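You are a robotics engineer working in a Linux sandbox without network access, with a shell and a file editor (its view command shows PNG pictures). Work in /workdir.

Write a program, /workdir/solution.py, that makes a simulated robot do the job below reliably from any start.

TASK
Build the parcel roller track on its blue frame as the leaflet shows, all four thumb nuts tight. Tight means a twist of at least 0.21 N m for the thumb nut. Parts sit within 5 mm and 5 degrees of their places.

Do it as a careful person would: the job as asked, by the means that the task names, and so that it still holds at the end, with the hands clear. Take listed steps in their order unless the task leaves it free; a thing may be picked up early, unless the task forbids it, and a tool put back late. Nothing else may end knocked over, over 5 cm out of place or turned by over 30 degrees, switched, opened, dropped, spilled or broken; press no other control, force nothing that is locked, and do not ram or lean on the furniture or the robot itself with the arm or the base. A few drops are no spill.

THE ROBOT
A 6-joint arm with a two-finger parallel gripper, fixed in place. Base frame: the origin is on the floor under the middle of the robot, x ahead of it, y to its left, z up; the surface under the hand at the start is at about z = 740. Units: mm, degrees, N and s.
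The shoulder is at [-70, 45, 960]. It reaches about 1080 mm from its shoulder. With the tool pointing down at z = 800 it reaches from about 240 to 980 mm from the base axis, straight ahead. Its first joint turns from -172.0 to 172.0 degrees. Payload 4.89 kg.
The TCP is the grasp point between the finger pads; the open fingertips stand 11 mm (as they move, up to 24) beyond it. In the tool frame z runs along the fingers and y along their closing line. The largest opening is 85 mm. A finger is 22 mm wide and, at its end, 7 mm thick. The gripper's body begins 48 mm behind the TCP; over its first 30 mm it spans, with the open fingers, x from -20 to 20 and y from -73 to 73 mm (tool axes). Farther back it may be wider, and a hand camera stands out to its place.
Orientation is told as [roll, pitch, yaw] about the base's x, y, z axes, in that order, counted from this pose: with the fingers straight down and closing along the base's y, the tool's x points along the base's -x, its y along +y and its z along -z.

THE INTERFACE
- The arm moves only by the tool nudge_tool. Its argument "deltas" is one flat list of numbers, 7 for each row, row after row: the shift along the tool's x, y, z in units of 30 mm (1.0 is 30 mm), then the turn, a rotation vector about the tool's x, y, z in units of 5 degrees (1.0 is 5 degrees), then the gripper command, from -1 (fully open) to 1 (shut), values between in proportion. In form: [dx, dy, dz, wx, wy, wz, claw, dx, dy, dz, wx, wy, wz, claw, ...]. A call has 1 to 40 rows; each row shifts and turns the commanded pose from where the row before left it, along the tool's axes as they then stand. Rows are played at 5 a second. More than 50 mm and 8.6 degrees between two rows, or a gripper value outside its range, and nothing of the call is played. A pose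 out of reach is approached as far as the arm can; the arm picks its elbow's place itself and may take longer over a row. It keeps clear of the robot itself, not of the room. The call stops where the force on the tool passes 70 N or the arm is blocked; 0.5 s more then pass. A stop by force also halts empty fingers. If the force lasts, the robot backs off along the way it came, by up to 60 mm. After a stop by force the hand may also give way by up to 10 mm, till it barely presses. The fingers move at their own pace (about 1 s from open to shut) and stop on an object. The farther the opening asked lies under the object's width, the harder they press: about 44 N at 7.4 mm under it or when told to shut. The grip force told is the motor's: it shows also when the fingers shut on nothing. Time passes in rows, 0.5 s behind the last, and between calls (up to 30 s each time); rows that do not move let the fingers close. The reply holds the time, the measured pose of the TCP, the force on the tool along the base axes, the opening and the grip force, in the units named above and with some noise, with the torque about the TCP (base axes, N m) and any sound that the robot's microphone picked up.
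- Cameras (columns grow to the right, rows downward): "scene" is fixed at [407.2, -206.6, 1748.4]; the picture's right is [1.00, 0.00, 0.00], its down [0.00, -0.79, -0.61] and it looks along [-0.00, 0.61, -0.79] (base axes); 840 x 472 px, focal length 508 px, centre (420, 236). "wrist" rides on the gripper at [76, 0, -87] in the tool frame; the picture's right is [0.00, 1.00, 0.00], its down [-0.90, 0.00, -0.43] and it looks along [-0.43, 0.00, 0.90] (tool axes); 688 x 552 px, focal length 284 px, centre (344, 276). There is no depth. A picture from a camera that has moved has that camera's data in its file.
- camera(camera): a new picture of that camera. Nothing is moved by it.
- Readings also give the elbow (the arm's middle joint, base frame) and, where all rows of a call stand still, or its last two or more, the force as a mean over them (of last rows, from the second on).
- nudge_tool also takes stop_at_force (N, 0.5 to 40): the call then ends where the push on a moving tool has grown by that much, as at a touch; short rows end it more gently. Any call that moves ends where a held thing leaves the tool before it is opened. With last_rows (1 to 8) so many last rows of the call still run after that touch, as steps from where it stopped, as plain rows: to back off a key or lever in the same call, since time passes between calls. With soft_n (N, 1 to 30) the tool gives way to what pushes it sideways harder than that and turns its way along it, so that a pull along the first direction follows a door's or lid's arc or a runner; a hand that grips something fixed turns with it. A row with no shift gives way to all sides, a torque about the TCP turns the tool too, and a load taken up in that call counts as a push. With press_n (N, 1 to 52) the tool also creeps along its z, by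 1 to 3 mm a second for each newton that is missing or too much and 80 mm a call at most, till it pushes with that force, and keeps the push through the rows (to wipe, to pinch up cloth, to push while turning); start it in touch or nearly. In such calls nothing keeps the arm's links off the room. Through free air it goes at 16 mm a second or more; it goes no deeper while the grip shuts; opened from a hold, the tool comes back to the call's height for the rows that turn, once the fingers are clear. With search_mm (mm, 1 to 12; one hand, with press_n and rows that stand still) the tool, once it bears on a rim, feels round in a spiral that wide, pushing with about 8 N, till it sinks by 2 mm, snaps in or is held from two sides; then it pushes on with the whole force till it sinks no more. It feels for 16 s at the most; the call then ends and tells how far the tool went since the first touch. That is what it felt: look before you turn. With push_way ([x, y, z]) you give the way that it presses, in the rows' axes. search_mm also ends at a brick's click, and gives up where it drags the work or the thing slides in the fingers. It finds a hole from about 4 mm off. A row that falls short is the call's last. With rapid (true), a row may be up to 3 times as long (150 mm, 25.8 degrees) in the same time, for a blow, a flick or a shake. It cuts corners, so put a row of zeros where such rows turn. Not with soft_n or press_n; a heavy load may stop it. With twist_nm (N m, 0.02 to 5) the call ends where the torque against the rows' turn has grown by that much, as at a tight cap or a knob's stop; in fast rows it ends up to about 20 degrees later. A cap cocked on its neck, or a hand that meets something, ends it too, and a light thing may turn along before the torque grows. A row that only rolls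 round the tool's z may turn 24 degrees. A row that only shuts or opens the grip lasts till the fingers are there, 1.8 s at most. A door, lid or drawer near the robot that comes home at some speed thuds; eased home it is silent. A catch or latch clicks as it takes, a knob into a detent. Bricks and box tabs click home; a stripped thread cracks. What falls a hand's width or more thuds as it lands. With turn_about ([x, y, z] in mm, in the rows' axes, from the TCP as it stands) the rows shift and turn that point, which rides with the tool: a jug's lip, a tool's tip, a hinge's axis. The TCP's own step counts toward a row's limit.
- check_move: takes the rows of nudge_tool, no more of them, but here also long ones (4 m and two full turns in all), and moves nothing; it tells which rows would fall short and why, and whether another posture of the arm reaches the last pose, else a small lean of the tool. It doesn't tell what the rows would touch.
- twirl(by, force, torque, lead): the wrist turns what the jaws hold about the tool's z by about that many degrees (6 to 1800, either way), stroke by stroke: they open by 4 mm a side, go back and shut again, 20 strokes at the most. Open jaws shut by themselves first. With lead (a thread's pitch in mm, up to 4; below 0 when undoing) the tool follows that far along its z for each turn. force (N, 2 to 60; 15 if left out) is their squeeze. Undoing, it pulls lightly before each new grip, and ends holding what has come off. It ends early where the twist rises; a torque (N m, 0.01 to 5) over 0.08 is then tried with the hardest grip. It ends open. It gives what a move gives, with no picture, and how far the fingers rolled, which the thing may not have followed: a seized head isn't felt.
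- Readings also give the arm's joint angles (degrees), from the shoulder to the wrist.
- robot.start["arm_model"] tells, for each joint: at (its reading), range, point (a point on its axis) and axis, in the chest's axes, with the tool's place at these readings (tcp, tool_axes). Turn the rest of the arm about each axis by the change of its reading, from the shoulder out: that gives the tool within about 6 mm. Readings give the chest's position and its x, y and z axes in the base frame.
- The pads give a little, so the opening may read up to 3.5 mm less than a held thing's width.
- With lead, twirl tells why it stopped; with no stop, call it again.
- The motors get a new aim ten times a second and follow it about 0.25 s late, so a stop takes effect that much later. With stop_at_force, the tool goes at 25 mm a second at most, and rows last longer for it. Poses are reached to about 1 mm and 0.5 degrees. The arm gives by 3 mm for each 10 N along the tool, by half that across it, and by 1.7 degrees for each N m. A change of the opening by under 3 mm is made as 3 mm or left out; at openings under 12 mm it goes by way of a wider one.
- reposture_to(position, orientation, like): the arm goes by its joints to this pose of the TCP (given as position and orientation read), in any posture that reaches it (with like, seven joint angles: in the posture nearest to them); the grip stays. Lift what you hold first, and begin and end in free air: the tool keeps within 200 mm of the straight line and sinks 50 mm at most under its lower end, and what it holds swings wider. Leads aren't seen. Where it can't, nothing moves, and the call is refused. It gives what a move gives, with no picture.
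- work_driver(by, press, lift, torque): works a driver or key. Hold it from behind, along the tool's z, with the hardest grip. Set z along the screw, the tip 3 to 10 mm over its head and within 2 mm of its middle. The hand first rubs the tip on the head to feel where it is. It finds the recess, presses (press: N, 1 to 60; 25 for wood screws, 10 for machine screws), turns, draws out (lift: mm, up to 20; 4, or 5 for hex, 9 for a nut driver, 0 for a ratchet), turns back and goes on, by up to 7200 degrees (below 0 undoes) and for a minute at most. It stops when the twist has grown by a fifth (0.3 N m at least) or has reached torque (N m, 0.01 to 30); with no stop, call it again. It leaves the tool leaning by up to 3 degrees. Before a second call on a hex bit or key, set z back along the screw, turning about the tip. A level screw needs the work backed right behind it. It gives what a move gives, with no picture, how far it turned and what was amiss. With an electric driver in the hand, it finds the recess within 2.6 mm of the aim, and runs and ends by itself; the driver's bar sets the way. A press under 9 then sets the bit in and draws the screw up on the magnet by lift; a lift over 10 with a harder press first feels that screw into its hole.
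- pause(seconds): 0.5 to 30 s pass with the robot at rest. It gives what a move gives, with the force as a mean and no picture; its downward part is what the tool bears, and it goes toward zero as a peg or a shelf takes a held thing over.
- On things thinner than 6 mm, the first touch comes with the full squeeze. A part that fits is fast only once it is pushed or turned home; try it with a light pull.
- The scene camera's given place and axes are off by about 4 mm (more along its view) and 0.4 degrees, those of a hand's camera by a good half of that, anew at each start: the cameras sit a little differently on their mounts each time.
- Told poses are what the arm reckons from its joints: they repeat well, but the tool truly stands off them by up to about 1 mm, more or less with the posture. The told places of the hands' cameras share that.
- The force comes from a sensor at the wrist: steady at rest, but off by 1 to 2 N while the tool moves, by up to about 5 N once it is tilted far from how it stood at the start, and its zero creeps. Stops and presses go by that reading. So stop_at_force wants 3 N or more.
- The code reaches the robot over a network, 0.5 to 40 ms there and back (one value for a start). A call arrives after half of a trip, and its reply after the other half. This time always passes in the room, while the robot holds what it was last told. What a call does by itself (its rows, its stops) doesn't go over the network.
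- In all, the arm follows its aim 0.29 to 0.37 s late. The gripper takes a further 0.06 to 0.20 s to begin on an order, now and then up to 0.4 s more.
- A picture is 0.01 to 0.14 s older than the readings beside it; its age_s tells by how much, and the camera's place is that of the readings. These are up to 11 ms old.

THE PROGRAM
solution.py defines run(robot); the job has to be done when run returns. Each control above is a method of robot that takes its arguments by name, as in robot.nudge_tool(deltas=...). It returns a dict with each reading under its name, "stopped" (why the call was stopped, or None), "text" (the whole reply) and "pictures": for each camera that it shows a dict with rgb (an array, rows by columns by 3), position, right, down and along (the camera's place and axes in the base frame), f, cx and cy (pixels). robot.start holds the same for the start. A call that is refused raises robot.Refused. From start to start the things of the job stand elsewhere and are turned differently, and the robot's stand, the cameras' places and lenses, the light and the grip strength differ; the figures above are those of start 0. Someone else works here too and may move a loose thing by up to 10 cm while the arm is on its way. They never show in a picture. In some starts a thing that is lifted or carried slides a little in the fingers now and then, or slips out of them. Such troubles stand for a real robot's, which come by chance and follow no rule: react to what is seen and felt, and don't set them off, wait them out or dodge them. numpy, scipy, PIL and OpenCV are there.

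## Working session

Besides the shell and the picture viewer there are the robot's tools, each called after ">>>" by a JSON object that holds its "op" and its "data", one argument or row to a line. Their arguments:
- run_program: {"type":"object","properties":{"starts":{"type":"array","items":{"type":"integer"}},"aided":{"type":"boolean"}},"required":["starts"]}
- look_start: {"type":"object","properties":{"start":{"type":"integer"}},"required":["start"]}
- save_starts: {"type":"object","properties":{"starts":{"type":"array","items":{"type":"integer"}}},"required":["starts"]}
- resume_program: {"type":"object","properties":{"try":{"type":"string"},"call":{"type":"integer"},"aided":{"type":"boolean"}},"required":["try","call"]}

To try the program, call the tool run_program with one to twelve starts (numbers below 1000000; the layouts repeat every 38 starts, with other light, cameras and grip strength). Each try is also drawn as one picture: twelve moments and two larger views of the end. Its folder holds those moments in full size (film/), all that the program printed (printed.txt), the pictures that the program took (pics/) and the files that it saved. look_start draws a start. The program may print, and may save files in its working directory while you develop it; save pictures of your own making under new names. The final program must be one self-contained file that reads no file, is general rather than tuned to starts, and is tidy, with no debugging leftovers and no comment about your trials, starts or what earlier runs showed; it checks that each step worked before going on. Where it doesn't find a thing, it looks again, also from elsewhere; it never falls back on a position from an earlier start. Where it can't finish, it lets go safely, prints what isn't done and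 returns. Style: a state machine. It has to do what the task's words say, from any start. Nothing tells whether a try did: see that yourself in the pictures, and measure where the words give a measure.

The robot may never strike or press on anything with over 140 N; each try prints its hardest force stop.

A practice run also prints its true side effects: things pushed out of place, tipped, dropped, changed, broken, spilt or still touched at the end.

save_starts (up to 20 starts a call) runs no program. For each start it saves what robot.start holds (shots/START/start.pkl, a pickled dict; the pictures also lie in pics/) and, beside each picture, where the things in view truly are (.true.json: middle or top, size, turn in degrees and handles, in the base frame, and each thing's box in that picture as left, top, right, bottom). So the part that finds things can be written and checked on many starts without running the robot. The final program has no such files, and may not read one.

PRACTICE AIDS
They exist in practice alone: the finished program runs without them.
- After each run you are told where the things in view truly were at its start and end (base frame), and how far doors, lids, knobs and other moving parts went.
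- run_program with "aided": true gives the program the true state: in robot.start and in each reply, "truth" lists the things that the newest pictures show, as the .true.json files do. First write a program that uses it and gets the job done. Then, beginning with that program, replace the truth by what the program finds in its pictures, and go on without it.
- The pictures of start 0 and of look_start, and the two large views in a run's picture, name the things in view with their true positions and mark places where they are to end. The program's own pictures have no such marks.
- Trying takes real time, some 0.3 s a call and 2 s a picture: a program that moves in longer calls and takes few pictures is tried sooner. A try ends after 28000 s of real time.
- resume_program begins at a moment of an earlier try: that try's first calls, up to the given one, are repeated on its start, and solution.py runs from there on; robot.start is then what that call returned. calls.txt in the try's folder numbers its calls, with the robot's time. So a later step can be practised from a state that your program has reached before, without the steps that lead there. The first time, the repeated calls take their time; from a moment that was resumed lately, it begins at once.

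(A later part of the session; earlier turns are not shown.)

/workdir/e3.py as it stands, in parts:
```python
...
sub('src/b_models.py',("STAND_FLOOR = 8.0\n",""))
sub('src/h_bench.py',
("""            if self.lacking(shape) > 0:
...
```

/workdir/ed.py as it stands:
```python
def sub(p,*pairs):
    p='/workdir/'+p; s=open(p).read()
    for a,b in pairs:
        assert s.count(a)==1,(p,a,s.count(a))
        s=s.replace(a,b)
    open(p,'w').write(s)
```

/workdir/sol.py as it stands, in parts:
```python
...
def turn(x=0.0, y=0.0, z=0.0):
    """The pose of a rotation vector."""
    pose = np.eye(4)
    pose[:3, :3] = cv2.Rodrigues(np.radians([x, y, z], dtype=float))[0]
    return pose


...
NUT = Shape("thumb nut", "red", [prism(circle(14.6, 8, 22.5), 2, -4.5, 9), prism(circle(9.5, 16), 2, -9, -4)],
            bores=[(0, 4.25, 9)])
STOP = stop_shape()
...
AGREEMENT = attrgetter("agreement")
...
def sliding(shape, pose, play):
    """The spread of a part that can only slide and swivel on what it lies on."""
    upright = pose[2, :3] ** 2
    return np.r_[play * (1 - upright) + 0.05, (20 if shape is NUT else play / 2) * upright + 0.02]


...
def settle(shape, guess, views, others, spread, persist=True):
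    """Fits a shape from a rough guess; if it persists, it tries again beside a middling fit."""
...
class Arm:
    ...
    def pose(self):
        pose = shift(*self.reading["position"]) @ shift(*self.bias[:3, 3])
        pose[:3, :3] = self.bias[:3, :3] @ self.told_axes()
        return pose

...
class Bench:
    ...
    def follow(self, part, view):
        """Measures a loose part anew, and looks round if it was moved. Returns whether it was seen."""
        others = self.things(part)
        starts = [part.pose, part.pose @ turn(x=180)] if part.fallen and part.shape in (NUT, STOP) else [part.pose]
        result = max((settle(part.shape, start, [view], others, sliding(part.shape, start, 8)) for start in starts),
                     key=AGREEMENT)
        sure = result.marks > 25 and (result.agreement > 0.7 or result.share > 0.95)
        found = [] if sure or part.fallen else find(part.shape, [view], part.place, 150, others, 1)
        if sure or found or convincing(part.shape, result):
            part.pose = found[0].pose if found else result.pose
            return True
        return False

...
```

```bash
cd /workdir; cat src/i_job.py; cat drop_extra.py; cat dev_tail.py
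```

```text
# ------------------------------------------------------------------------------------ the job
# Views are hand poses in the frame's axes: x, y, z, yaw, pitch.

FRAME_VIEWS = [(0, 30, 210, 90, 0), (130, 0, 170, 0, 0), (0, -60, 150, 90, -20), (-130, 0, 170, 180, 0),
               (0, -10, 190, 90, 20)]
BENCH_VIEWS = [(-350, -110, 230, 90, 8), (-350, 60, 230, 90, 0), (-300, 190, 200, 110, -20),
               (0, 120, 220, 90, -15), (370, 150, 230, 90, -5), (370, -80, 230, 90, 5)]
CLOSER_VIEWS = [(380, -40, 170, 150, 0), (330, 200, 180, 60, -15), (120, -110, 170, 30, 0),
                (-120, -110, 170, 150, 0), (-380, -60, 170, 30, 0), (-330, 150, 170, 60, -20),
                (0, 0, 170, 0, 0)]
HOVER = {BRAKE: 22, STEEL: 22, BAR: 41, NUT: 21, STOP: 34}
RETRY_SHIFTS = [(0, 0, 0), (0, 0, 0), (0, 0.8, 0.2), (0, -0.8, -0.2), (1, 0, -0.3), (-1, 0, 0.3)]
NUT_TORQUE, NUT_PITCH = 0.3, 1.25
MOST_STEPS, MOST_MISHAPS = 300, 16


class Job:
    """Each state is a method that does one step, checks it and returns the next state."""

    def __init__(self, robot):
        self.robot, self.arm = robot, Arm(robot)
        self.bench = None
        self.views = []
        self.part = self.seat = self.grasp = self.hold = self.in_hand = None
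        self.in_doubt = False

    def run(self):
        state, mishaps = self.find_frame, 0
        for _ in range(MOST_STEPS):
            try:
                state = state()
            except (Mishap, self.robot.Refused) as mishap:
                print(f"{state.__name__}: {mishap}")
                state, mishaps = self.recover, mishaps + 1
            if state == self.finish or mishaps == MOST_MISHAPS:
                break
        with suppress(Mishap, self.robot.Refused):
            self.finish()

    # ---- helpers

    def riders(self):
        """Points on the hand and on what it holds, in the tool's axes."""
        points = hand_wire(round(self.arm.opening))
        if self.in_hand is not None:
            points = np.vstack([points, apply(self.in_hand, self.part.shape.hull.wire)])
        return points

    def travel(self, goal):
        waypoints = route(self.arm.aim, goal, self.riders(), self.bench.things(), self.bench.frame)
        if waypoints is None:
            raise Mishap("there is no free way past the leaflet")
        self.arm.move(*waypoints, pace=45 if self.in_hand is None else 30)

    def tour(self, stations):
        """Takes a picture at each station, or as near to it as the arm safely gets."""
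        views = []
        self.arm.set_claw(WIDE_OPEN)
        for station in stations:
            tool = self.bench.frame @ hand(*station)
            for _ in range(30):
                posture = Posture(tool)
                if posture.sound and headroom(tool, hand_wire(85), self.bench.things()) > 15:
                    with suppress(OutOfReach):
                        self.travel(tool)
                    views.append(self.arm.look())
                    break
                if posture.swing > POLE_SWING:
                    tool = shift(*tool[:2, 3] * (0.02 if posture.radius < 300 else -0.01)) @ tool
                else:
                    tool = turn(z=1.5) @ tool
        return views

    def back_off(self, rest=0):
        """Draws the empty hand out along its fingers, and lifts it till it clears the low things."""
        aim = self.arm.aim
        rise = raised(aim, self.riders())[2, 3] - aim[2, 3]
        if rise > 1:
            drawn = aim @ shift(z=max(rise / aim[2, 2], -DRAW_BACK))
            try:
                self.arm.move(drawn, raised(drawn, self.riders()), rest=rest)
            except OutOfReach:
                self.arm.move(turn(z=4) @ raised(self.arm.aim, self.riders()), pace=15)

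    def holding(self):
        return self.in_hand is not None and abs(self.arm.opening - width(self.part.shape, self.in_hand)) < 4

    def let_go(self, margin):
        self.arm.grip(width(self.part.shape, self.in_hand) + margin)
        self.in_hand = None

    def measure_in_hand(self):
        """Looks how the part sits in the fingers. Returns the picture, or None if it doesn't tell."""
        view, shape = self.arm.look(), self.part.shape
        if not self.holding():
            raise Mishap(f"the {shape.name} is not in the fingers")
        spread = {NUT: (4, 0.5, 3, 0.1, 1, 0.1), BAR: (6, 0.5, 2, 0.1, 4, 0.5),
                  STOP: (5, 0.5, 5, 0.3, 4, 0.5)}.get(shape, (6, 0.5, 2, 0, 4, 0.5))
        if abs(self.in_hand[1, 2]) > 0.7:
            spread = np.take(spread, (0, 2, 1, 3, 5, 4))
        result = fit(shape, view.tool @ self.in_hand, [view], np.minimum(spread, 0.3), (2, 2))
        slid = settle(shape, view.tool @ self.in_hand, [view], [], spread)
        if slid.agreement > result.agreement + 0.1:
            result = slid
        if result.agreement < 0.55:
            return None
        self.in_hand = inv(view.tool) @ result.pose
        self.part.pose = result.pose
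        return view

    def seating(self):
        """The tool pose that seats the held part, from a new picture of it and of the frame."""
        bench, shape, view = self.bench, self.part.shape, self.measure_in_hand()
        if view is None:
            raise Mishap(f"the {shape.name} isn't seen well in the fingers")
        if shape is NUT and (norm(self.in_hand[:2, 3]) > 1.8 or self.in_hand[2, 2] > -0.998):
            raise Mishap("the thumb nut sits askew in the fingers")
        others = [thing for thing in bench.things() if thing.shape not in (FRAME, WALLS)]
        frame = fit(FRAME, bench.frame, [view], (0.3, 0.3, 0.01, 0.01, 0.01, 0.05), (3, 2), others).pose
        options = seatings(shape, self.in_hand, frame @ inv(bench.frame) @ self.seat.pose)
        tool = min(options, key=lambda option: norm(gap(self.arm.pose, option)[3:]), default=None)
        if tool is None or norm(gap(self.arm.pose, tool)[3:]) > 30:
            raise Mishap(f"the arm can't seat the {shape.name} as it is held")
        return tool

    # ---- states

    def find_frame(self):
        scene = self.robot.start["pictures"]["scene"]
        found = guesses(FRAME, [View(scene, bench_white(scene))], self.arm.pose[:3, 3], 800)
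        bearing = np.degrees(np.arctan2(*self.arm.pose[1::-1, 3]))
        for swing in 0, 0, 15, -30:
            if found and not swing:
                bearing = np.degrees(np.arctan2(*found[0][1][1::-1, 3]))
            lookout = turn(z=bearing + swing) @ hand(560, 0, BENCH_Z + 320, 0)
            self.arm.move(shift(z=lookout[2, 3] - self.arm.aim[2, 3]) @ self.arm.aim, lookout)
            scene = self.robot.camera(camera="scene")["pictures"]["scene"]
            views = [View(scene, bench_white(scene)), self.arm.look(balance=True)]
            found = guesses(FRAME, views, lookout[:3, 3], 800)
            if found and found[0][0] > 0.65:
                frame = found[0][1]
                self.bench = Bench(frame if frame[:2, 1] @ frame[:2, 3] > 0 else frame @ turn(z=180))
                return self.calibrate
        raise Mishap("the blue frame isn't in sight")

    def calibrate(self):
        """Fits the frame and the camera's seat on its mount to pictures from several sides."""
        self.arm.move(self.bench.frame @ hand(0, 0, 290, 90))
        self.arm.look(balance=True)
        self.views = self.tour(FRAME_VIEWS)
        play = (3, 3, 3, 0.3, 0.3, 0.3)
        rough = fit(FRAME, self.bench.frame, self.views, SEARCHES[FRAME].spread, (20, 14, 9, 6), (), play)
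        fine = fit(FRAME, on_bench(rough.pose), self.views, (20, 20, 1, 0.1, 0.1, 3), (4, 3, 2, 2),
                   [Thing(BOLTS, rough.pose)], play)
        if fine.agreement < 0.5:
            self.bench = None
            raise Mishap("the frame doesn't match its model")
        self.arm.mount = self.arm.mount @ rough.mount @ fine.mount
        self.bench = Bench(fine.pose)
        self.bench.discover([LEAFLET], self.views)
        return self.survey

    def survey(self):
        """Maps the loose parts, from more sides if one is lacking."""
        bench, views = self.bench, self.views or self.tour(FRAME_VIEWS)
        self.views, self.in_doubt = [], False
        for stations in BENCH_VIEWS, CLOSER_VIEWS:
            views += self.tour(stations)
            bench.review(views)
            bench.discover([LEAFLET, CRADLE, *reversed(PARTS)], views)
            lacking = {shape for shape in PARTS if bench.lacking(shape) > 0}
            if not lacking:
                break
        bench.fallen |= lacking
        return self.choose

    def choose(self):
        """Picks the next part: first those that are in the way, then by the leaflet."""
        bench, now = self.bench, self.arm.pose
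        if not bench.open_seats():
            return self.finish
        self.grasp = None
        for self.part in bench.loose:
            if seat := bench.stud_under(self.part):
                self.seat = seat
                return self.approach
        self.seat = bench.open_seats()[0]
        shape = self.seat.shape

        def in_the_way(part):
            later = bench.fixed + bench.built_before(part.shape)
            return (part.fallen or bench.inside_frame(part)) if part.shape is shape else (
                bench.inside_frame(part) or (rests(part.shape, part.pose) and choose_grasp(part, later, now)[0] is None))

        wanted = [part for part in bench.loose if part.shape is shape]
        blockers = [part for part in bench.loose if in_the_way(part)]
        inside = [part for part in blockers if bench.inside_frame(part)]
        neighbours = [part for part in bench.loose if any(part.distance(other.skin) < 20 for other in wanted)]
        for parts, seat in (([part for part in blockers if part not in wanted], None),
                            ([part for part in blockers if part in wanted and inside in ([], [part])], self.seat),
                            *((blockers, stopover) for stopover in bench.useful_stopovers(self.seat, now)),
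                            (blockers, None), (wanted, self.seat), (wanted, None), (neighbours, None)):
            costs = [bench.grasp_for(part, seat, now)[1] for part in parts]
            if min(costs, default=np.inf) < np.inf:
                self.part, self.seat = parts[int(np.argmin(costs))], seat
                return self.approach
        raise Mishap(f"no {shape.name} can be taken")

    def approach(self):
        """Comes to the part in two steps, measuring it and its neighbours at each."""
        arm, bench, part = self.arm, self.bench, self.part
        stage = 0
        for _ in range(8):
            self.grasp, _ = bench.grasp_for(part, self.seat, arm.pose, self.grasp)
            if self.grasp is None:
                self.back_off()
                return self.choose
            self.hold = self.grasp.on(part)
            far, near = lookouts(self.hold)
            error = gap(near if stage == 2 else far, arm.pose)
            if norm(error[:2]) > (25, 25, 6)[stage] or norm(error[3:]) > (20, 20, 6)[stage]:
                self.back_off()
                stage = 0
            if stage == 2:
                return self.take
            if stage == 0:
                self.travel(far)
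            else:
                arm.set_claw(self.grasp.opening)
                arm.move(far, near, pace=25, rest=3)
            view = arm.look()
            if not bench.follow(part, view):
                raise Mishap(f"the {part.shape.name} isn't where it was")
            bench.refresh(view, part)
            stage += 1
        raise Mishap(f"the {part.shape.name} can't be approached")

    def take(self):
        arm, part, tool = self.arm, self.part, self.hold
        arm.set_claw(self.grasp.opening)
        arm.move(tool @ shift(z=gap(tool, arm.aim)[2]), rest=1)
        if arm.feel(tool, 8) and gap(arm.pose, tool)[2] > 2.5:
            raise Mishap(f"the fingers met something beside the {part.shape.name}")
        arm.move(tool)
        part.pose = part.pose @ self.grasp.spin
        self.in_hand = inv(arm.pose) @ part.pose
        self.in_hand[1, 3] = 0
        arm.grip(0)
        if not self.holding():
            raise Mishap(f"the fingers closed to {arm.opening:.0f} mm on the {part.shape.name}")
        return self.start_thread if self.bench.stud_under(part) else self.lift

    def lift(self):
        start = self.arm.aim
        if self.arm.feel(shift(z=35) @ start, 20):
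            self.arm.move(start)
            self.let_go(10)
            raise Mishap(f"the {self.part.shape.name} doesn't come free")
        self.hold = None
        self.arm.move(self.arm.aim)
        if self.in_hand[2, 2] < -0.8:
            self.measure_in_hand()
        return self.carry if self.seat else self.park

    def park(self):
        """Sets the held part down out of the way, and upright if it had fallen over."""
        arm = self.arm
        tool, rest = self.bench.parking(self.part, self.in_hand, arm.pose)
        self.travel(raised(tool, self.riders()))
        arm.move(shift(z=25) @ tool, pace=25, rest=0)
        arm.feel(shift(z=-1.5) @ tool, 4, pace=4)
        self.part.pose, self.part.fallen = rest, False
        tilted = tool[2, 2] > -0.77
        self.in_doubt |= tilted
        self.let_go(5 if tilted else 10)
        if tilted:
            arm.move(shift(*-15 * unit(tool[:2, 2]), 1) @ arm.aim, pace=4, rest=0)
        self.back_off()
        return self.survey if self.in_doubt else self.choose

    def carry(self):
        options = self.bench.seatings(self.seat, self.in_hand)
        if not options:
            raise Mishap(f"the arm can't seat the {self.part.shape.name} as it is held")
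        now, best = Posture(self.arm.pose).roll, -45 if self.part.shape is NUT else 0
        tool = min(options, key=lambda option: abs(Posture(option).roll - now) / 2 + abs(Posture(option).roll - best))
        self.travel(raised(tool, self.riders()))
        return self.set_in

    def set_in(self):
        """Lowers the part into its seat by feel; where it catches, tries again a little aside."""
        arm, shape = self.arm, self.part.shape
        for x, y, yaw in RETRY_SHIFTS:
            arm.move(shift(z=HOVER[shape]) @ self.seating(), pace=25)
            tool = self.seating() @ self.in_hand @ shift(x, y) @ turn(z=yaw) @ inv(self.in_hand)
            arm.move(shift(z=HOVER[shape] - 5) @ tool, pace=2, rest=0)
            arm.feel(shift(z=-1.5) @ tool, 6, pace=3)
            short = arm.pose[2, 3] - tool[2, 3]
            if short < {NUT: 11.5, BAR: 2.5, STOP: 3.5}.get(shape, 4.5):
                if shape is NUT:
                    return self.start_thread
                self.let_go(6)
                return self.check
            arm.move(shift(z=HOVER[shape] + 12) @ tool, pace=12)
        raise Mishap(f"the {shape.name} doesn't go in")

    def start_thread(self):
        """Turns the nut onto its thread without letting go, and tries it with a light pull."""
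        arm = self.arm
        axis = arm.aim @ self.in_hand
        arm.play([axis @ turn(z=-8 * row) @ inv(self.in_hand) for row in range(16)], press_n=5, twist_nm=0.1)
        arm.aim = on_thread = arm.pose
        arm.feel(shift(z=8) @ on_thread, 10, pace=2)
        if arm.pose[2, 3] > on_thread[2, 3] + 3:
            raise Mishap("the thumb nut hasn't caught its thread")
        arm.move(on_thread)
        self.in_hand = None
        return self.tighten

    def tighten(self):
        for _ in range(5):
            if stopped := self.arm.twirl(by=1440, force=20, torque=NUT_TORQUE, lead=NUT_PITCH):
                break
        if "torque asked" not in str(stopped):
            raise Mishap(f"the thumb nut isn't tight: {stopped}")
        return self.check

    def check(self):
        """Looks whether the part that was let go sits in its seat."""
        bench, part = self.bench, self.part
        self.back_off(rest=2)
        bench.loose.remove(part)
        pose = bench.in_seat(self.seat, [self.arm.look()])
        if pose is None or pose[2, 3] > self.seat.place[2] + 4:
            bench.fallen.add(part.shape)
            raise Mishap(f"the {part.shape.name} isn't seen in its seat")
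        if self.seat in bench.stopovers:
            bench.loose.append(Thing(STOP, pose, fallen=True))
        else:
            bench.fitted.append(self.seat)
        return self.choose

    def recover(self):
        """Frees the hand after a mishap, and takes stock anew."""
        self.in_doubt = True
        if self.hold is not None:
            self.bench.failed_holds.append(self.hold)
            self.hold = None
        if self.holding() and self.seat:
            self.seat = None
            return self.lift
        self.free_hand()
        return self.survey if self.bench else self.find_frame

    def free_hand(self):
        if self.holding():
            self.arm.feel(shift(z=BENCH_Z - apply(self.arm.aim, self.riders())[:, 2].min()) @ self.arm.aim, 5)
        if self.in_hand is not None:
            self.bench.fallen.add(self.part.shape)
            self.let_go(10)
        self.back_off()

    def finish(self):
        """Takes the hand clear of the work and tells what is left undone."""
        seats = self.bench.open_seats() if self.bench else None
        if seats is None:
            print("Nothing is built: the blue frame wasn't found.")
        elif seats:
            print("Not fitted:", ", ".join(seat.shape.name for seat in seats))
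        else:
            print("The track is built and its four thumb nuts are tight.")
        self.free_hand()
        if self.bench:
            self.tour(FRAME_VIEWS[:1])


def run(robot):
    Job(robot).run()
# ---- test harness: drops held parts at random; skips the long tightening
_MISHAPS = 99
_DROP = dict(p=globals().get('_P', {'brake roller': .5, 'steel roller': .4, 'guide bar': .7, 'thumb nut': .7, 'end stop': 1}), most=globals().get('_MOST', 1))
_play, _run0 = Arm.play, Job.run
def _jr(self):
    self.arm.job = self; self.rng = np.random.default_rng(int(abs(self.arm.pose[:3, 3]).sum() * 10 + self.arm.white.sum() * 100) + globals().get('_SEED', 0)); self.countdown = None; self.dropped = 0; self.stuck = 0
    _run0(self)
Job.run = _jr
_lift = Job.lift
def lift(self):
    nxt = _lift(self)
    self.countdown = int(self.rng.integers(1, 12)) if self.dropped < _DROP['most'] and self.rng.random() < _DROP['p'][self.part.shape.name] else None
    return nxt
Job.lift = lift
def _pl(self, poses, **o):
    j = getattr(self, 'job', None)
    if j and j.in_hand is not None and j.countdown is not None and not o:
        if j.countdown < len(poses):
            k, j.countdown = j.countdown, None; j.dropped += 1
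            chunk, deltas = poses[:min(k + 3, 40)], []
            opened = float(1 - 2 * (min(85, width(j.part.shape, j.in_hand) + 30)) / 85)
            for i, (a, b) in enumerate(zip([self.aim, *chunk], chunk)): deltas += [*gap(a, b) / (30, 30, 30, 5, 5, 5), self.claw if i < k else opened]
            deltas += [0] * 6 + [opened] + [0] * 6 + [opened]
            self.reading = self.robot.nudge_tool(deltas=[float(v) for v in deltas[:280]]); self.aim = self.pose; self.claw = opened
            return 'DROP: the held thing left the tool'
        j.countdown -= len(poses)
    return _play(self, poses, **o)
Arm.play = _pl
_si, _ck, _rc = Job.set_in, Job.check, Job.recover
def set_in(self): self.countdown = None; return _si(self)
def check(self):
    self.stuck = 0; self.dropped = 9 * (self.part.shape is STOP)
    if self.part.shape is NUT and not globals().get('_TIGHTEN'):
        self.back_off(); self.bench.loose.remove(self.part); self.bench.fitted.append(self.seat); return self.choose
    return _ck(self)
def recover(self):
    self.countdown = None; self.stuck += 1
    return self.finish if self.stuck > 3 else _rc(self)
Job.set_in, Job.check, Job.recover = set_in, check, recover
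if not globals().get('_TIGHTEN'):
    def tighten(self): self.arm.grip(41); return self.check
    Job.tighten = tighten


# ---- development logging
import pickle, time, traceback
np.set_printoptions(suppress=True, precision=2, linewidth=200)
_LOG = []
class _Robot:
    def __init__(s, r): s.r = r; s.start = r.start; s.Refused = r.Refused; s.n = 0; s.t = 0; s.truth = None; s.pics = 0
    def __getattr__(s, name):
        def call(**k):
            if s.t > globals().get('_SIM_LIMIT', 3000): raise TimeoutError('sim time')
            rep = getattr(s.r, name)(**k); s.n += 1
            s.t = rep.get('time_s', s.t)
            if rep.get('truth'): s.truth = rep['truth']
            opts = {a: b for a, b in k.items() if a != 'deltas'}
            if name == 'camera': s.pics += 1
            elif opts or rep.get('stopped') or name != 'nudge_tool':
                extra = [l for l in rep['text'].split('\n') if l.split(':')[0] not in ('time_s', 'position', 'orientation', 'ft_force', 'wrist_torque', 'grip_width', 'gripper_force', 'joint angles', 'elbow', 'chest position', 'chest axes', "joints allow a turn about the tool's z of")]
                print(f'      #{s.n} {name} {opts} rows={len(k.get("deltas", ())) // 7} z={rep["position"][2]} F={rep["ft_force"]} T={rep["wrist_torque"]} w={rep["grip_width"]}', ' | '.join(extra).replace('the force on the tool changed by as much as was asked; the commanded pose now lies on the row\'s line, as far along as the tool got', 'touch')[:500])
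            return rep
        return call
def _wrap(name):
    f = getattr(Job, name)
    def g(self):
        r = self.robot
        print(f'[{r.t:.0f}s #{r.n} pic{r.pics} cpu{time.process_time():.0f}] {name}', self.part.shape.name if self.part else '', apply(inv(self.bench.frame), self.part.place).round() if self.part and self.bench else '')
        _LOG.append((r.n, name, _snapshot(self)))
        return f(self)
    g.__name__ = name; setattr(Job, name, g)
_SH = {s.name: s for s in (FRAME, BOLTS, WALLS, BRAKE, STEEL, BAR, NUT, STOP, STOP_STAND, CRADLE, LEAFLET)}
def _snapshot(j):
    b, a = j.bench, j.arm
    if not b: return None
    T = lambda ts: [(t.shape.name, t.pose.copy()) for t in ts]
    return dict(frame=b.frame, props=T(b.props), loose=T(b.loose), fitted=[b.seats.index(s) for s in b.fitted], fallen=[s.name for s in b.fallen], flags=[t.fallen for t in b.loose], doubt=j.in_doubt,
                part=b.loose.index(j.part) if j.part in b.loose else None, seat=(b.seats + b.stopovers).index(j.seat) if j.seat else None, in_hand=None if j.in_hand is None else j.in_hand.copy(),
                grasp=None if j.grasp is None else dict(vars(j.grasp)), hold=j.hold, arm=dict(bias=a.bias.copy(), white=a.white, mount=a.mount, claw=a.claw, aim=a.aim.copy()))
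def _restore(j, s):
    b = j.bench = Bench(s['frame']); T = lambda ts: [Thing(_SH[n], p) for n, p in ts]
    b.props, b.loose, b.fitted = T(s['props']), T(s['loose']), [b.seats[i] for i in s['fitted']]
    b.fallen = {_SH[n] for n in s.get('fallen', ())}; j.in_doubt = s.get('doubt', False)
    for t, f in zip(b.loose, s.get('flags', ())): t.fallen = f
    j.part = None if s['part'] is None else b.loose[s['part']]; j.seat = None if s['seat'] is None else (b.seats + b.stopovers)[s['seat']]
    j.in_hand = s['in_hand']; j.hold = s.get('hold'); j.grasp = s['grasp'] and Grasp(**{'spin': np.eye(4), 'width': 0, **s['grasp']}); vars(j.arm).update(s['arm'])
for _n in _STATES: _wrap(_n)
_mih = Job.measure_in_hand
def _m(self):
    before = self.in_hand.copy(); v = _mih(self)
    if v is None:
        print(f'      pic{self.robot.pics} in hand NOT SEEN'); return v
    f = fit(self.part.shape, self.part.pose, [v], (1e-3,) * 6, (2,))
    print(f'      pic{self.robot.pics} in hand', v is not None, gap(before, self.in_hand), f'agree {f.agreement:.2f}/{f.marks} w={self.arm.opening} F={self.arm.reading["ft_force"]}')
    return v
Job.measure_in_hand = _m
_fol = Bench.follow
def _f(self, part, view):
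    before = part.pose.copy(); ok = _fol(self, part, view)
    f = fit(part.shape, part.pose, [view], (1e-3,) * 6, (2,), self.things(part))
    print('      follow', part.shape.name, ok, gap(before, part.pose), f'agree {f.agreement:.2f}/{f.marks}')
    return ok
Bench.follow = _f
_feel = Arm.feel
def _fe(self, goal, force, pace=5.0):
    e = gap(self.aim, self.pose); r = _feel(self, goal, force, pace)
    print(f'      feel touch={r} left={self.pose[2, 3] - goal[2, 3]:.1f} before', e, 'after', gap(goal, self.pose)); return r
Arm.feel = _fe
def _spy(f):
    def g(*a, **k):
        r = f(*a, **k); who = __import__('sys')._getframe(1).f_code.co_name
        if who == 'in_seat' and r.agreement > .25 or who == 'review' and r.agreement < .7: print('     ', who, a[0].name if isinstance(a[0], Shape) else a[0].shape.name, gap(a[1] if isinstance(a[0], Shape) else a[0].pose, r.pose), f'agree {r.agreement:.2f} {r.share:.2f}/{r.marks}')
        return r
    return g
settle, confirm = _spy(settle), _spy(confirm)
MOST_MISHAPS = globals().get('_MISHAPS', 7)
_ff = find_fallen
def find_fallen(shape, views, others, most):
    got = _ff(shape, views, others, most); F = inv(others[0].pose)
    for t in got: print('      fallen', shape.name, (F @ t.pose)[:3, 3].round(), round(heading(F @ t.pose)), 'up', t.pose[2, :3], 'agree %.2f' % confirm(t, views, others, (.01,) * 6).agreement)
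    return got
def run(robot):
    import contextlib, io
    out = io.StringIO()
    with contextlib.redirect_stdout(out): _run(robot)
    text = out.getvalue(); open('log.txt', 'w').write(text); lines = text.split('\n')
    print('\n'.join([l[:110].replace('the arm stopped on its way: ', '') for l in lines if l and l[0] not in ' [' and 'DROP' not in l][-_TAIL:]))
_TAIL = 12
def _run(robot):
    r = _Robot(robot); t = time.time()
    try:
        if _RESUME:
            r.start = dict(r.start); r.start['pictures'] = robot.camera(camera='wrist')['pictures']
            j = Job(r); _restore(j, pickle.loads(_RESUME[2])); r.n = _RESUME[0] + 1
            j.find_frame = getattr(j, _RESUME[1])
        else:
            j = Job(r)
        j.run()
    except Exception:
        traceback.print_exc(file=__import__('sys').stdout)
    pickle.dump(_LOG, open('states.pkl', 'wb'))
    print('\n' * 0 + f'END sim {r.t:.0f}s real {time.time() - t:.0f}s cpu {time.process_time():.0f} calls {r.n} pics {r.pics}')
```

```bash
cd /workdir; ls runs | tail -12; for r in runs/035_*; do echo == $r; grep -n "follow end stop\|fallen end stop\|in hand.*" $r/log.txt | tail -22 | cut -c1-150; done | head -150
```

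```text
031_start176
031_start179
031_start185
032_start8
033_start8
034_start163
035_start12
035_start19
035_start30
035_start4
035_start6
035_start8
== runs/035_start12
250:      pic107 in hand True [-0.07 -0.02  0.01 -0.    0.01  0.  ] agree 0.97/40 w=26.9 F=[0.2, -1.3, -0.7]
251:      pic108 in hand True [-0.03  0.01  0.04 -0.    0.01  0.  ] agree 1.00/40 w=26.9 F=[0.4, -0.7, 0.2]
270:      pic111 in hand True [-0.14 -0.07 -0.07  0.   -0.04  0.  ] agree 1.00/40 w=26.9 F=[0.2, -0.7, -1.0]
290:      pic125 in hand True [-0.2  -0.1  -0.04  0.   -0.03 -0.  ] agree 1.00/39 w=26.9 F=[0.7, -0.7, -0.9]
327:      pic143 in hand True [-0.15 -0.07 -0.14  0.   -0.02  0.  ] agree 1.00/40 w=26.9 F=[-0.2, -0.6, -0.3]
330:      pic144 in hand True [-0.   -0.01 -0.01  0.   -0.02  0.  ] agree 0.97/40 w=26.9 F=[0.3, -0.9, 0.1]
331:      pic145 in hand True [-0.    0.   -0.    0.   -0.02  0.  ] agree 1.00/40 w=26.9 F=[0.5, -0.6, 0.1]
350:      pic148 in hand True [-0.12 -0.03  0.01  0.   -0.04 -0.  ] agree 1.00/40 w=26.9 F=[0.4, -1.1, -0.4]
367:      pic162 in hand True [ 0.01  0.15  0.09 -0.01 -0.02  0.  ] agree 0.97/40 w=27.2 F=[0.5, -0.5, -0.7]
370:      pic163 in hand True [-0.05  0.02  0.04 -0.   -0.02  0.  ] agree 0.97/40 w=27.2 F=[0.3, -0.9, -0.3]
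371:      pic164 in hand True [-0.02  0.01  0.05 -0.   -0.02  0.  ] agree 0.97/40 w=27.2 F=[0.4, -0.8, -0.4]
420:      pic193 in hand True [-0.06 -0.06 -0.02  0.   -0.01 -0.  ] agree 1.00/40 w=26.9 F=[0.8, -0.4, -0.8]
423:      pic194 in hand True [-0.06 -0.02  0.02  0.   -0.02 -0.  ] agree 0.95/40 w=26.9 F=[0.2, -0.9, -0.7]
424:      pic195 in hand True [-0.01  0.01  0.05  0.   -0.02 -0.  ] agree 0.95/40 w=26.9 F=[0.1, -0.8, -0.2]
435:      follow end stop True [-1.04  0.64  0.   -0.   -0.   -0.09] agree 0.85/137
436:      follow end stop True [-0.35 -0.38 -0.   -0.    0.    0.  ] agree 0.82/133
443:      pic198 in hand True [ 2.77 -0.13 -3.42 -0.12  1.77 -0.07] agree 1.00/91 w=8.0 F=[0.5, -0.3, -1.2]
451:      follow end stop True [ 1.5  -0.11 -0.    0.    0.    0.13] agree 0.91/137
452:      follow end stop True [ 0.01 -0.05 -0.01  0.   -0.   -0.04] agree 0.92/133
459:      pic212 in hand True [ 0.55 -0.1  -0.02 -0.23 -0.06 -0.12] agree 0.92/90 w=8.0 F=[0.3, -0.1, -1.4]
462:      pic213 in hand True [ 1.78 -0.12 -1.93 -0.19  2.05 -0.18] agree 0.85/88 w=8.0 F=[0.4, -1.1, -1.1]
463:      pic214 in hand True [-0.22  0.04  0.01 -0.01  0.01  0.08] agree 0.99/89 w=8.0 F=[0.7, -0.5, -0.4]
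== runs/035_start19
188:      pic72 in hand True [-0.06 -0.02  0.1   0.   -0.04  0.  ] agree 1.00/40 w=26.9 F=[-2.1, 0.5, 0.1]
189:      pic73 in hand True [-0.04  0.01  0.08  0.   -0.05 -0.  ] agree 0.97/40 w=26.9 F=[-0.8, 1.3, 1.0]
208:      pic76 in hand True [ 0.08 -0.09  0.13  0.   -0.04  0.  ] agree 1.00/40 w=26.9 F=[-1.6, 0.5, 0.8]
223:      pic80 in hand True [-0.04 -0.14  0.08  0.   -0.05 -0.  ] agree 0.97/40 w=26.9 F=[-1.0, 1.2, 0.5]
226:      pic81 in hand True [-0.04 -0.04  0.07  0.   -0.05 -0.  ] agree 0.90/40 w=26.9 F=[-1.3, 1.0, 0.4]
227:      pic82 in hand True [-0.03 -0.01  0.05  0.   -0.04  0.  ] agree 0.90/40 w=26.9 F=[-1.4, 0.9, 0.2]
246:      pic85 in hand True [ 0.14 -0.11  0.11  0.   -0.04  0.  ] agree 0.72/40 w=26.9 F=[-1.6, 0.9, -0.3]
263:      pic99 in hand True [ 0.02 -0.01 -0.16 -0.    0.01 -0.  ] agree 0.93/40 w=26.9 F=[-1.4, 0.2, 0.4]
277:      pic102 in hand True [ 0.35 -0.11  0.35  0.    0.    0.  ] agree 1.00/40 w=26.9 F=[-1.5, 0.9, 0.6]
280:      pic103 in hand True [-0.02 -0.03  0.11  0.   -0.04 -0.  ] agree 0.97/40 w=26.9 F=[-1.6, 1.0, 0.8]
281:      pic104 in hand True [-0.03  0.02  0.08  0.   -0.05 -0.  ] agree 0.97/40 w=26.9 F=[-1.7, 0.3, 0.0]
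300:      pic107 in hand True [-0.03 -0.11 -0.06  0.   -0.07  0.  ] agree 1.00/42 w=26.9 F=[-2.0, 1.2, -0.7]
314:      pic110 in hand True [-0.27 -0.12 -0.08  0.   -0.05  0.  ] agree 1.00/40 w=26.9 F=[-2.2, 1.0, 0.1]
317:      pic111 in hand True [-0.05 -0.03  0.06  0.   -0.04  0.  ] agree 0.85/40 w=26.9 F=[-1.9, 0.8, 0.3]
318:      pic112 in hand True [-0.05 -0.    0.05 -0.   -0.04  0.  ] agree 0.90/40 w=26.9 F=[-1.3, 1.1, 0.5]
329:      follow end stop True [-1.59  0.05  0.   -0.   -0.   -0.5 ] agree 0.82/137
330:      follow end stop True [ 0.79 -0.39 -0.    0.    0.    0.13] agree 0.83/133
337:      pic115 in hand True [ 0.23 -0.05 -0.05  0.21 -0.    0.04] agree 0.99/90 w=8.2 F=[-1.6, 0.4, -0.4]
343:      fallen end stop [ 274. -111.    8.] -83 up [-0.02  1.   -0.07] agree 0.88
346:      follow end stop True [ 0.49 -0.09  0.36  0.    0.05 -0.01] agree 0.95/148
347:      follow end stop True [-0.58 -0.03 -0.15  0.   -0.19 -0.  ] agree 0.79/151
356:      fallen end stop [ 317. -118.    4.] -88 up [-0.  1.  0.] agree 1.00
== runs/035_start30
246:      pic117 in hand True [-0.04 -0.    0.07 -0.   -0.06  0.  ] agree 1.00/40 w=26.8 F=[0.3, -0.6, 0.5]
267:      pic122 in hand True [-0.15 -0.24  0.01  0.   -0.06 -0.  ] agree 1.00/40 w=26.8 F=[0.6, -0.1, 0.1]
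270:      pic123 in hand True [-0.04 -0.05  0.06  0.   -0.06 -0.  ] agree 0.88/40 w=26.8 F=[1.0, 0.2, -0.3]
271:      pic124 in hand True [-0.04 -0.    0.06  0.   -0.06 -0.  ] agree 0.88/40 w=26.8 F=[0.8, -0.6, 1.0]
290:      pic127 in hand True [-0.24 -0.18 -0.05  0.   -0.06  0.  ] agree 1.00/40 w=26.8 F=[0.1, -0.5, -0.6]
293:      pic128 in hand True [-0.13 -0.02  0.02  0.   -0.03  0.  ] agree 0.97/40 w=26.8 F=[1.8, -0.3, 0.0]
294:      pic129 in hand True [-0.06  0.    0.06  0.   -0.03  0.  ] agree 1.00/40 w=26.8 F=[0.4, -0.1, 0.2]
313:      pic132 in hand True [-0.2  -0.13 -0.03  0.   -0.06 -0.  ] agree 0.97/40 w=26.8 F=[1.0, -0.3, -0.6]
316:      pic133 in hand True [-0.03 -0.04  0.05  0.   -0.05 -0.  ] agree 0.78/40 w=26.8 F=[-0.1, -0.2, -0.2]
317:      pic134 in hand True [-0.02 -0.01  0.05 -0.   -0.06 -0.  ] agree 0.90/40 w=26.8 F=[0.5, 0.6, 0.1]
328:      follow end stop True [ 1.36 -0.38  0.    0.    0.    0.42] agree 0.85/137
329:      follow end stop True [-0.41 -0.26  0.    0.   -0.    0.09] agree 0.89/133
336:      pic137 in hand True [ 0.42 -0.08 -0.03  0.14 -0.07 -0.06] agree 0.97/90 w=7.9 F=[0.5, -0.2, -1.6]
342:      fallen end stop [365. -63.   8.] 160 up [-0.04 -1.   -0.03] agree 0.98
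345:      follow end stop True [-0.08  0.06  0.12 -0.    0.18  0.  ] agree 1.00/146
346:      follow end stop True [-0.38  0.17  0.15 -0.   -0.33  0.  ] agree 0.89/146
355:      pic151 in hand True [-0.83 -0.92  0.06  0.22 -0.08  0.01] agree 0.97/125 w=85.1 F=[2.1, -2.8, -1.5]
356:      pic152 in hand True [-0.12 -0.08  0.05  0.18 -0.03  0.21] agree 0.98/125 w=85.1 F=[1.6, -2.2, -2.2]
363:      follow end stop True [-0.   -0.98 -0.04  0.03  0.   -0.  ] agree 0.98/131
364:      follow end stop True [-0.01 -0.1  -0.46 -0.25  0.   -0.  ] agree 0.85/131
373:      pic156 in hand True [-0.07 -0.1  -0.01 -0.21  0.01  0.08] agree 0.88/48 w=7.9 F=[0.7, -1.5, 0.7]
374:      pic157 in hand True [-0.05 -0.01 -0.05 -0.12 -0.01  0.01] agree 0.77/48 w=7.9 F=[0.7, -1.7, 0.6]
== runs/035_start4
271:      pic113 in hand True [-0.01 -0.01  0.04 -0.   -0.03 -0.  ] agree 1.00/40 w=26.9 F=[0.2, 0.0, 0.4]
290:      pic116 in hand True [-0.16 -0.15 -0.06  0.   -0.04  0.  ] agree 0.97/40 w=26.9 F=[0.3, -0.1, -0.6]
307:      pic130 in hand True [-0.17 -0.13 -0.05  0.   -0.03 -0.  ] agree 1.00/40 w=26.9 F=[-0.3, 0.0, 0.2]
310:      pic131 in hand True [-0.06 -0.05  0.03  0.   -0.02 -0.  ] agree 0.95/40 w=26.9 F=[1.0, -0.7, -0.2]
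311:      pic132 in hand True [-0.02  0.01  0.05  0.   -0.02 -0.  ] agree 0.97/40 w=26.9 F=[0.4, 0.2, 0.2]
322:      follow end stop True [ 0.68  0.07  0.   -0.   -0.    0.04] agree 0.92/93
323:      follow end stop True [-0.32  0.17 -0.   -0.   -0.   -0.09] agree 0.92/133
330:      pic135 in hand True [ 0.39 -0.37 -0.13  0.02  0.   -0.04] agree 0.86/95 w=8.1 F=[0.0, 0.0, -1.0]
336:      fallen end stop [331.  46.  43.] -102 up [-0.  0.  1.] agree 0.95
339:      follow end stop True [  -0.82    0.01   -0.   -180.      0.22   -0.  ] agree 0.92/146
342:      follow end stop True [  0.97  -0.03   0.   180.     0.06  -0.  ] agree 0.95/146
343:      follow end stop True [-0.4   0.13 -0.03 -0.   -0.    0.05] agree 0.92/146
350:      pic150 in hand True [ 0.1  -0.26 -0.22  0.16  0.09 -0.05] agree 0.95/66 w=8.1 F=[0.8, -0.8, -0.2]
353:      pic151 in hand True [-0.93  0.03 -5.05 -0.21  4.33  0.05] agree 0.98/61 w=8.1 F=[-0.5, -1.3, -1.8]
354:      pic152 in hand True [ 0.16  0.05  0.14 -0.03 -0.04 -0.01] agree 0.85/61 w=8.1 F=[-0.5, -1.2, -2.4]
361:      follow end stop True [-0.   -0.2  -0.58 -0.06  0.   -0.  ] agree 0.90/133
362:      follow end stop True [ -0.    -0.23  -1.01 179.98   0.01   0.  ] agree 0.76/133
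363:      follow end stop True [  0.    -0.82   0.14 179.81   0.     0.  ] agree 0.91/133
364:      follow end stop True [-0.   -0.74  0.59 -0.18  0.    0.  ] agree 0.92/133
365:      follow end stop True [-0.   -0.09  0.29  0.34 -0.    0.  ] agree 0.86/133
374:      pic159 in hand True [ 0.03 -0.11 -0.09 -0.15 -0.06  0.09] agree 0.83/46 w=8.1 F=[2.3, -0.5, 1.0]
375:      pic160 in hand True [ 1.57 -0.04 -0.19 -0.31 -0.31  0.01] agree 0.98/48 w=8.1 F=[1.9, -1.2, 1.7]
== runs/035_start6
170:      pic67 in hand True [-0.01  0.02 -0.2   0.    0.08  0.01] agree 0.96/123 w=20.0 F=[-0.1, -0.2, -0.9]
185:      pic71 in hand True [ 0.03 -0.08  0.16  0.   -0.03  0.  ] agree 1.00/40 w=26.8 F=[0.1, -0.2, -0.4]
202:      pic85 in hand True [-0.13 -0.13  0.04  0.   -0.04  0.  ] agree 1.00/40 w=26.8 F=[-0.3, -0.2, -0.8]
205:      pic86 in hand True [-0.08 -0.02  0.07  0.   -0.04 -0.  ] agree 1.00/40 w=26.8 F=[-0.6, 0.0, -0.9]
206:      pic87 in hand True [-0.03  0.01  0.07  0.   -0.04 -0.  ] agree 0.97/40 w=26.8 F=[-0.8, -0.5, -0.1]
225:      pic90 in hand True [-0.15 -0.1  -0.05  0.   -0.07  0.  ] agree 0.97/40 w=26.8 F=[-0.3, -0.4, -0.9]
228:      pic91 in hand True [-0.07 -0.02  0.04  0.   -0.06  0.  ] agree 1.00/40 w=26.8 F=[-0.6, -0.4, -0.7]
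229:      pic92 in hand True [-0.03  0.    0.05  0.   -0.06 -0.  ] agree 1.00/40 w=26.8 F=[-0.8, -0.3, 0.1]
248:      pic95 in hand True [-0.17 -0.06 -0.02  0.   -0.05  0.  ] agree 1.00/40 w=26.8 F=[-0.4, -0.4, -1.0]
266:      pic109 in hand True [-0.18 -0.04 -0.    0.   -0.07  0.  ] agree 1.00/40 w=26.8 F=[-0.7, -0.5, -0.8]
269:      pic110 in hand True [-0.07 -0.02  0.05 -0.   -0.04  0.  ] agree 0.97/40 w=26.8 F=[0.0, -0.9, -1.1]
270:      pic111 in hand True [-0.02  0.04  0.08  0.   -0.06 -0.  ] agree 0.97/40 w=26.8 F=[-0.6, -0.1, -0.4]
289:      pic114 in hand True [-0.23 -0.09 -0.07  0.   -0.06 -0.  ] agree 0.90/40 w=26.8 F=[-0.6, -0.3, -1.0]
292:      pic115 in hand True [-0.07 -0.02  0.05  0.   -0.06 -0.  ] agree 0.90/40 w=26.8 F=[-1.0, 0.0, -0.4]
293:      pic116 in hand True [-0.02  0.    0.05 -0.   -0.05 -0.  ] agree 0.82/40 w=26.8 F=[-0.5, -0.2, -0.3]
304:      follow end stop True [ 1.73 -0.36  0.    0.    0.   -0.17] agree 0.82/137
305:      follow end stop True [-0.02  0.15 -0.01 -0.   -0.    0.25] agree 0.86/133
312:      pic119 in hand True [ 0.39 -0.01 -0.21  0.03  0.03  0.05] agree 0.96/95 w=8.0 F=[-0.8, -0.6, -1.8]
318:      fallen end stop [241. 111.   4.] -165 up [-0.  1.  0.] agree 0.90
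321:      follow end stop True [-0.51 -0.01 -0.28  0.   -0.13 -0.  ] agree 0.98/146
322:      follow end stop True [ 0.13 -0.12 -0.08  0.    0.31 -0.01] agree 0.93/146
325:      follow end stop True [-0.08 -0.03 -0.    0.   -0.02 -0.  ] agree 1.00/146
== runs/035_start8
338:      pic134 in hand True [-0.17 -0.   -0.13  0.   -0.   -0.  ] agree 1.00/40 w=26.7 F=[0.2, -0.5, -1.2]
341:      pic135 in hand True [-0.03  0.02  0.03 -0.   -0.01 -0.  ] agree 1.00/40 w=26.7 F=[-0.6, -0.5, -1.3]
342:      pic136 in hand True [-0.02  0.    0.03  0.   -0.01 -0.  ] agree 1.00/40 w=26.7 F=[-0.2, -0.6, -0.9]
391:      pic165 in hand True [ 0.09  0.07  0.08 -0.   -0.03 -0.  ] agree 1.00/40 w=26.7 F=[-0.1, -0.3, -1.3]
394:      pic166 in hand True [-0.04 -0.01  0.03 -0.   -0.02 -0.  ] agree 0.82/40 w=26.7 F=[0.2, -0.7, -1.5]
395:      pic167 in hand True [ 0.01  0.02  0.02 -0.   -0.02 -0.  ] agree 0.90/40 w=26.7 F=[-0.5, -0.2, -0.3]
406:      follow end stop True [-1.29  0.74  0.   -0.   -0.    0.82] agree 0.82/137
407:      follow end stop True [-0.23  0.05  0.   -0.    0.    0.02] agree 0.83/133
414:      pic170 in hand True [ 0.59  0.03 -0.03  0.1  -0.1  -0.08] agree 0.91/90 w=8.1 F=[0.0, -0.4, -1.9]
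420:      fallen end stop [370.  41.  48.] 118 up [0. 0. 1.] agree 0.82
423:      follow end stop True [-0.63 -0.26  0.   -0.   -0.    0.23] agree 0.97/133
424:      follow end stop True [  0.41   0.12   0.   180.     0.14   0.  ] agree 0.98/123
427:      follow end stop True [  -0.42    0.68   -0.   -180.     -0.22   -0.  ] agree 0.83/133
428:      follow end stop True [  0.35  -0.09   0.   180.    -0.39  -0.  ] agree 0.85/123
429:      follow end stop True [-4.77 -0.24 -0.02 -0.   -0.   -0.27] agree 0.92/123
438:      pic187 in hand True [ 4.43  0.12 -0.67  0.2  -4.05  0.02] agree 0.82/60 w=8.1 F=[1.7, -0.3, -2.3]
439:      pic188 in hand True [ 0.04 -0.04 -0.06 -0.01 -0.07  0.02] agree 0.97/59 w=8.1 F=[2.1, 0.4, -2.2]
446:      follow end stop True [ -0.    -0.63   2.07 179.98   0.    -0.  ] agree 0.93/125
447:      follow end stop True [-0.   -0.8   4.95 -0.23  0.   -0.  ] agree 0.95/127
448:      follow end stop True [ 0.01 -0.56  2.68 -0.03  0.   -0.  ] agree 0.90/127
457:      pic193 in hand True [-2.45 -0.07 -6.84 -0.12 -2.7  -0.22] agree 0.89/66 w=8.1 F=[-3.0, -1.7, 0.6]
458:      pic194 in hand True [ 0.07 -0.24 -0.08  0.18 -0.02 -0.31] agree 0.83/70 w=8.1 F=[-3.0, -1.3, 1.1]
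```

```bash
cd /workdir; cat t28.py; cat rs.py | head -60; sed -n 312,335p runs/035_start6/log.txt | cut -c1-220; sed -n 343,362p runs/035_start19/log.txt | cut -c1-220
```

```text
# feasibility of the flat-stop recovery over the layouts
from t11 import *
def one(L):
    F,fixed,loose=world(L); b=Bench(F); b.props=[t for t in fixed if t.shape not in (FRAME,BOLTS,WALLS)]; b.fitted=b.seats[:-1]
    st=[p for p in loose if p.shape is STOP][0]; now=F@hand(0,0,200,90); rng=np.random.default_rng(L)
    if not any(t.shape is STOP_STAND for t in b.props): b.props.append(Thing(STOP_STAND,on_bench(st.pose)))
    use=b.useful_stopovers(b.seats[-1],now); res=''
    for k in range(10):
        for _ in range(100):
            f=rng.random(); c=f*st.place+(1-f)*b.seats[-1].place+rng.normal(size=3)*45
            p=Thing(STOP,shift(*c[:2],744)@turn(z=rng.random()*360)@turn(x=90*rng.choice((-1,1))),True)
            if all(t.distance(p.skin)>1 for t in b.things() if t.shape is not WALLS): break
        b.loose=[p]
        res+='Y' if any(b.grasp_for(p,s,now)[0] for s in use) else 'g' if b.grasp_for(p,None,now)[0] else '-'
    return f'{L} {[b.stopovers.index(u) for u in use]} {res}'
if __name__=='__main__':
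    from multiprocessing import Pool
    R=Pool(2).map(one,range(38)); print(' | '.join(R)); s=''.join(r.split()[-1] for r in R); print({c:s.count(c) for c in 'Yg-'})
# replay helpers: the views of the k-th survey of a run
from t22 import *
import time
def survey_views(run,k):
    L=open(glob.glob(f'/workdir/runs/{run}*/log.txt')[0]).read().split('\n'); S=states(run)
    heads=[l for l in L if l.startswith('[')]; pic=lambda l:int(re.search(r'pic(\d+)',l).group(1))
    idx=[i for i,e in enumerate(S) if e[1]=='survey'][k]
    a,b=pic(heads[idx]),pic(heads[idx+1])
    VV=[runpic(run,p,85) for p in range(a+1,b+1)]
    return bench_of(S[idx][2]),bench_of(S[idx+1][2]),[v for v,_ in VV],[r for _,r in VV]
def rel(b,p):
    q=inv(b.frame)@p; return f'{q[:3,3].round()} h{heading(q):.0f} up{q[2,:3].round(2)}'
      pic119 in hand True [ 0.39 -0.01 -0.21  0.03  0.03  0.05] agree 0.96/95 w=8.0 F=[-0.8, -0.6, -1.8]
[580s #376 pic119 cpu66] carry end stop [377.  87.  86.]
carry: the arm stopped on its way: DROP: the held thing left the tool
[583s #377 pic119 cpu66] recover end stop [377.  87.  86.]
[584s #378 pic119 cpu66] survey end stop [377.  87.  86.]
      review end stop [ 0.  0.  0. -0. -0.  0.] agree 0.00 0.00/328
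      fallen end stop [241. 111.   4.] -165 up [-0.  1.  0.] agree 0.90
[618s #400 pic130 cpu83] choose end stop [377.  87.  86.]
[618s #400 pic130 cpu84] approach end stop [241. 111.   4.]
      follow end stop True [-0.51 -0.01 -0.28  0.   -0.13 -0.  ] agree 0.98/146
      follow end stop True [ 0.13 -0.12 -0.08  0.    0.31 -0.01] agree 0.93/146
[643s #405 pic132 cpu84] choose end stop [241. 111.   4.]
[643s #405 pic132 cpu84] approach end stop [241. 111.   4.]
      follow end stop True [-0.08 -0.03 -0.    0.   -0.02 -0.  ] agree 1.00/146
[644s #407 pic133 cpu84] choose end stop [241. 111.   4.]
choose: no end stop can be taken
[644s #407 pic133 cpu84] recover end stop [241. 111.   4.]
[644s #407 pic133 cpu84] survey end stop [241. 111.   4.]
[678s #429 pic144 cpu85] choose end stop [241. 111.   4.]
choose: no end stop can be taken
[678s #429 pic144 cpu85] recover end stop [241. 111.   4.]
[678s #429 pic144 cpu85] survey end stop [241. 111.   4.]
[710s #451 pic155 cpu86] choose end stop [241. 111.   4.]
choose: no end stop can be taken
      fallen end stop [ 274. -111.    8.] -83 up [-0.02  1.   -0.07] agree 0.88
[663s #415 pic126 cpu90] choose end stop [335. -50.  85.]
[663s #415 pic126 cpu91] approach end stop [ 274. -111.    8.]
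      follow end stop True [ 0.49 -0.09  0.36  0.    0.05 -0.01] agree 0.95/148
      follow end stop True [-0.58 -0.03 -0.15  0.   -0.19 -0.  ] agree 0.79/151
[677s #419 pic128 cpu91] take end stop [ 274. -111.    7.]
      #421 nudge_tool {'stop_at_force': 8} rows=10 z=761.3 F=[-2.4, 0.1, -1.3] T=[0.1, -0.18, -0.1] w=84.6 
      feel touch=False left=-0.4 before [-0.26  0.51 -0.2   0.01  0.12 -0.04] after [-0.5   0.36 -0.    0.01  0.14 -0.05]
      #423 nudge_tool {} rows=1 z=771.2 F=[0.7, 3.4, 19.2] T=[-0.31, 0.44, -0.15] w=25.0 mean force: [-2.02, 0.56, 5.02] | stopped in row 1: the held thing left the tool; the commanded pose is now the measured one
take: the fingers closed to 25 mm on the end stop
[684s #423 pic128 cpu91] recover end stop [ 274. -111.    7.]
[688s #425 pic128 cpu91] survey end stop [ 274. -111.    7.]
      review end stop [-1.7  -0.    0.47  0.   -0.02  0.  ] agree 0.01 0.01/445
      fallen end stop [ 317. -118.    4.] -88 up [-0.  1.  0.] agree 1.00
[720s #447 pic139 cpu98] choose end stop [ 274. -111.    7.]
choose: no end stop can be taken
[720s #447 pic139 cpu99] recover end stop [ 317. -118.    4.]
[720s #447 pic139 cpu99] survey end stop [ 317. -118.    4.]
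[759s #469 pic150 cpu99] choose end stop [ 317. -118.    4.]
choose: no end stop can be taken
```

```bash
cd /workdir; cat mk.sh; python3 - <<'E'
from ed import sub
sub('src/h_bench.py',('''        starts = [part.pose, part.pose @ turn(x=180)] if part.fallen and part.shape in (NUT, STOP) else [part.pose]
        result = max((settle(part.shape, start, [view], others, sliding(part.shape, start, 8)) for start in starts),
                     key=AGREEMENT)
''','''        play = sliding(part.shape, part.pose, 8)
        result = settle(part.shape, part.pose, [view], others, play)
        if part.fallen and (part.shape is NUT or part.shape is STOP and abs(part.pose[2, 1]) > 0.7):
            flipped = settle(part.shape, part.pose @ turn(x=180), [view], others, play)
            if flipped.agreement > result.agreement + 0.04:
                result = flipped
'''))
E
rm -f dev_extra.py; sh mk.sh; awk 'length>110' sol.py | wc -l; awk 'length>120' sol.py; python3 -m pyflakes sol.py 2>&1 | head; cat t11.py
```

```text
cd /workdir; cat src/[a-z]_*.py > sol.py
14
        exact = {NUT: pitch == offset == 0, BAR: offset < 60 and abs(pitch + roll) <= 20, STOP: True}.get(shape, depth > 0)
                result = fit(part.shape, part.pose, [view], sliding(part.shape, part.pose, 2), (4, 2), self.things(part))
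                bench.inside_frame(part) or (rests(part.shape, part.pose) and choose_grasp(part, later, now)[0] is None))
python3.13: No module named pyflakes
from t6 import *
rough=pickle.load(open('rough.pkl','rb'))
def tilted(sh,p,t,others):
    if sh in ROLLERS and t['tilt']:
        c=[p@turn(y=s*t['tilt']) for s in(1,-1)]
        return max(c,key=lambda q:min(o.distance(Thing(sh,q).skin) for o in others))
    return p
def world(L):
    _,x,y,yaw=rough[L]; F=shift(x,y,740)@turn(z=yaw)
    T=truth(L); fixed=[Thing(FRAME,F),Thing(BOLTS,F),Thing(WALLS,F)]+[Thing(*tpose(t)) for t in T if tpose(t)[0] and tpose(t)[0] not in PARTS]
    loose=[Thing(tpose(t)[0],tilted(*tpose(t),t,fixed)) for t in T if tpose(t)[0] in PARTS]
    return F,fixed,loose
def one(L):
    F,fixed,loose=world(L); out=[]; t=time.time(); sw=[]
    for p in loose:
        o=[o for o in fixed+loose if o is not p]
        g,c=choose_grasp(p,o,F@hand(0,0,200,90))
        if g is not None: sw.append(Posture(g.on(p)).swing)
        if g is None or c>6 or not g.fit_for_seat:
            out.append(f'     {p.shape.name} {apply(inv(F),p.place)[:2].round()} cost {c:.1f} '+('' if g is None else f'{g.fit_for_seat} off {g.tool[0,3]:.0f} tilt {np.degrees(np.arccos(-g.on(p)[2,2])):.0f} room {grasp_room(g.on(p),g.opening,o,cloud(o,p.place)):.1f} swing {sw[-1]:.0f}'))
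    return f'{L} n{len(loose)} swings {min(sw):.0f}..{max(sw):.0f}'+''.join('\n'+o for o in out)
if __name__=='__main__':
    from multiprocessing import Pool
    print('\n'.join(Pool(4).map(one,range(38))))
```

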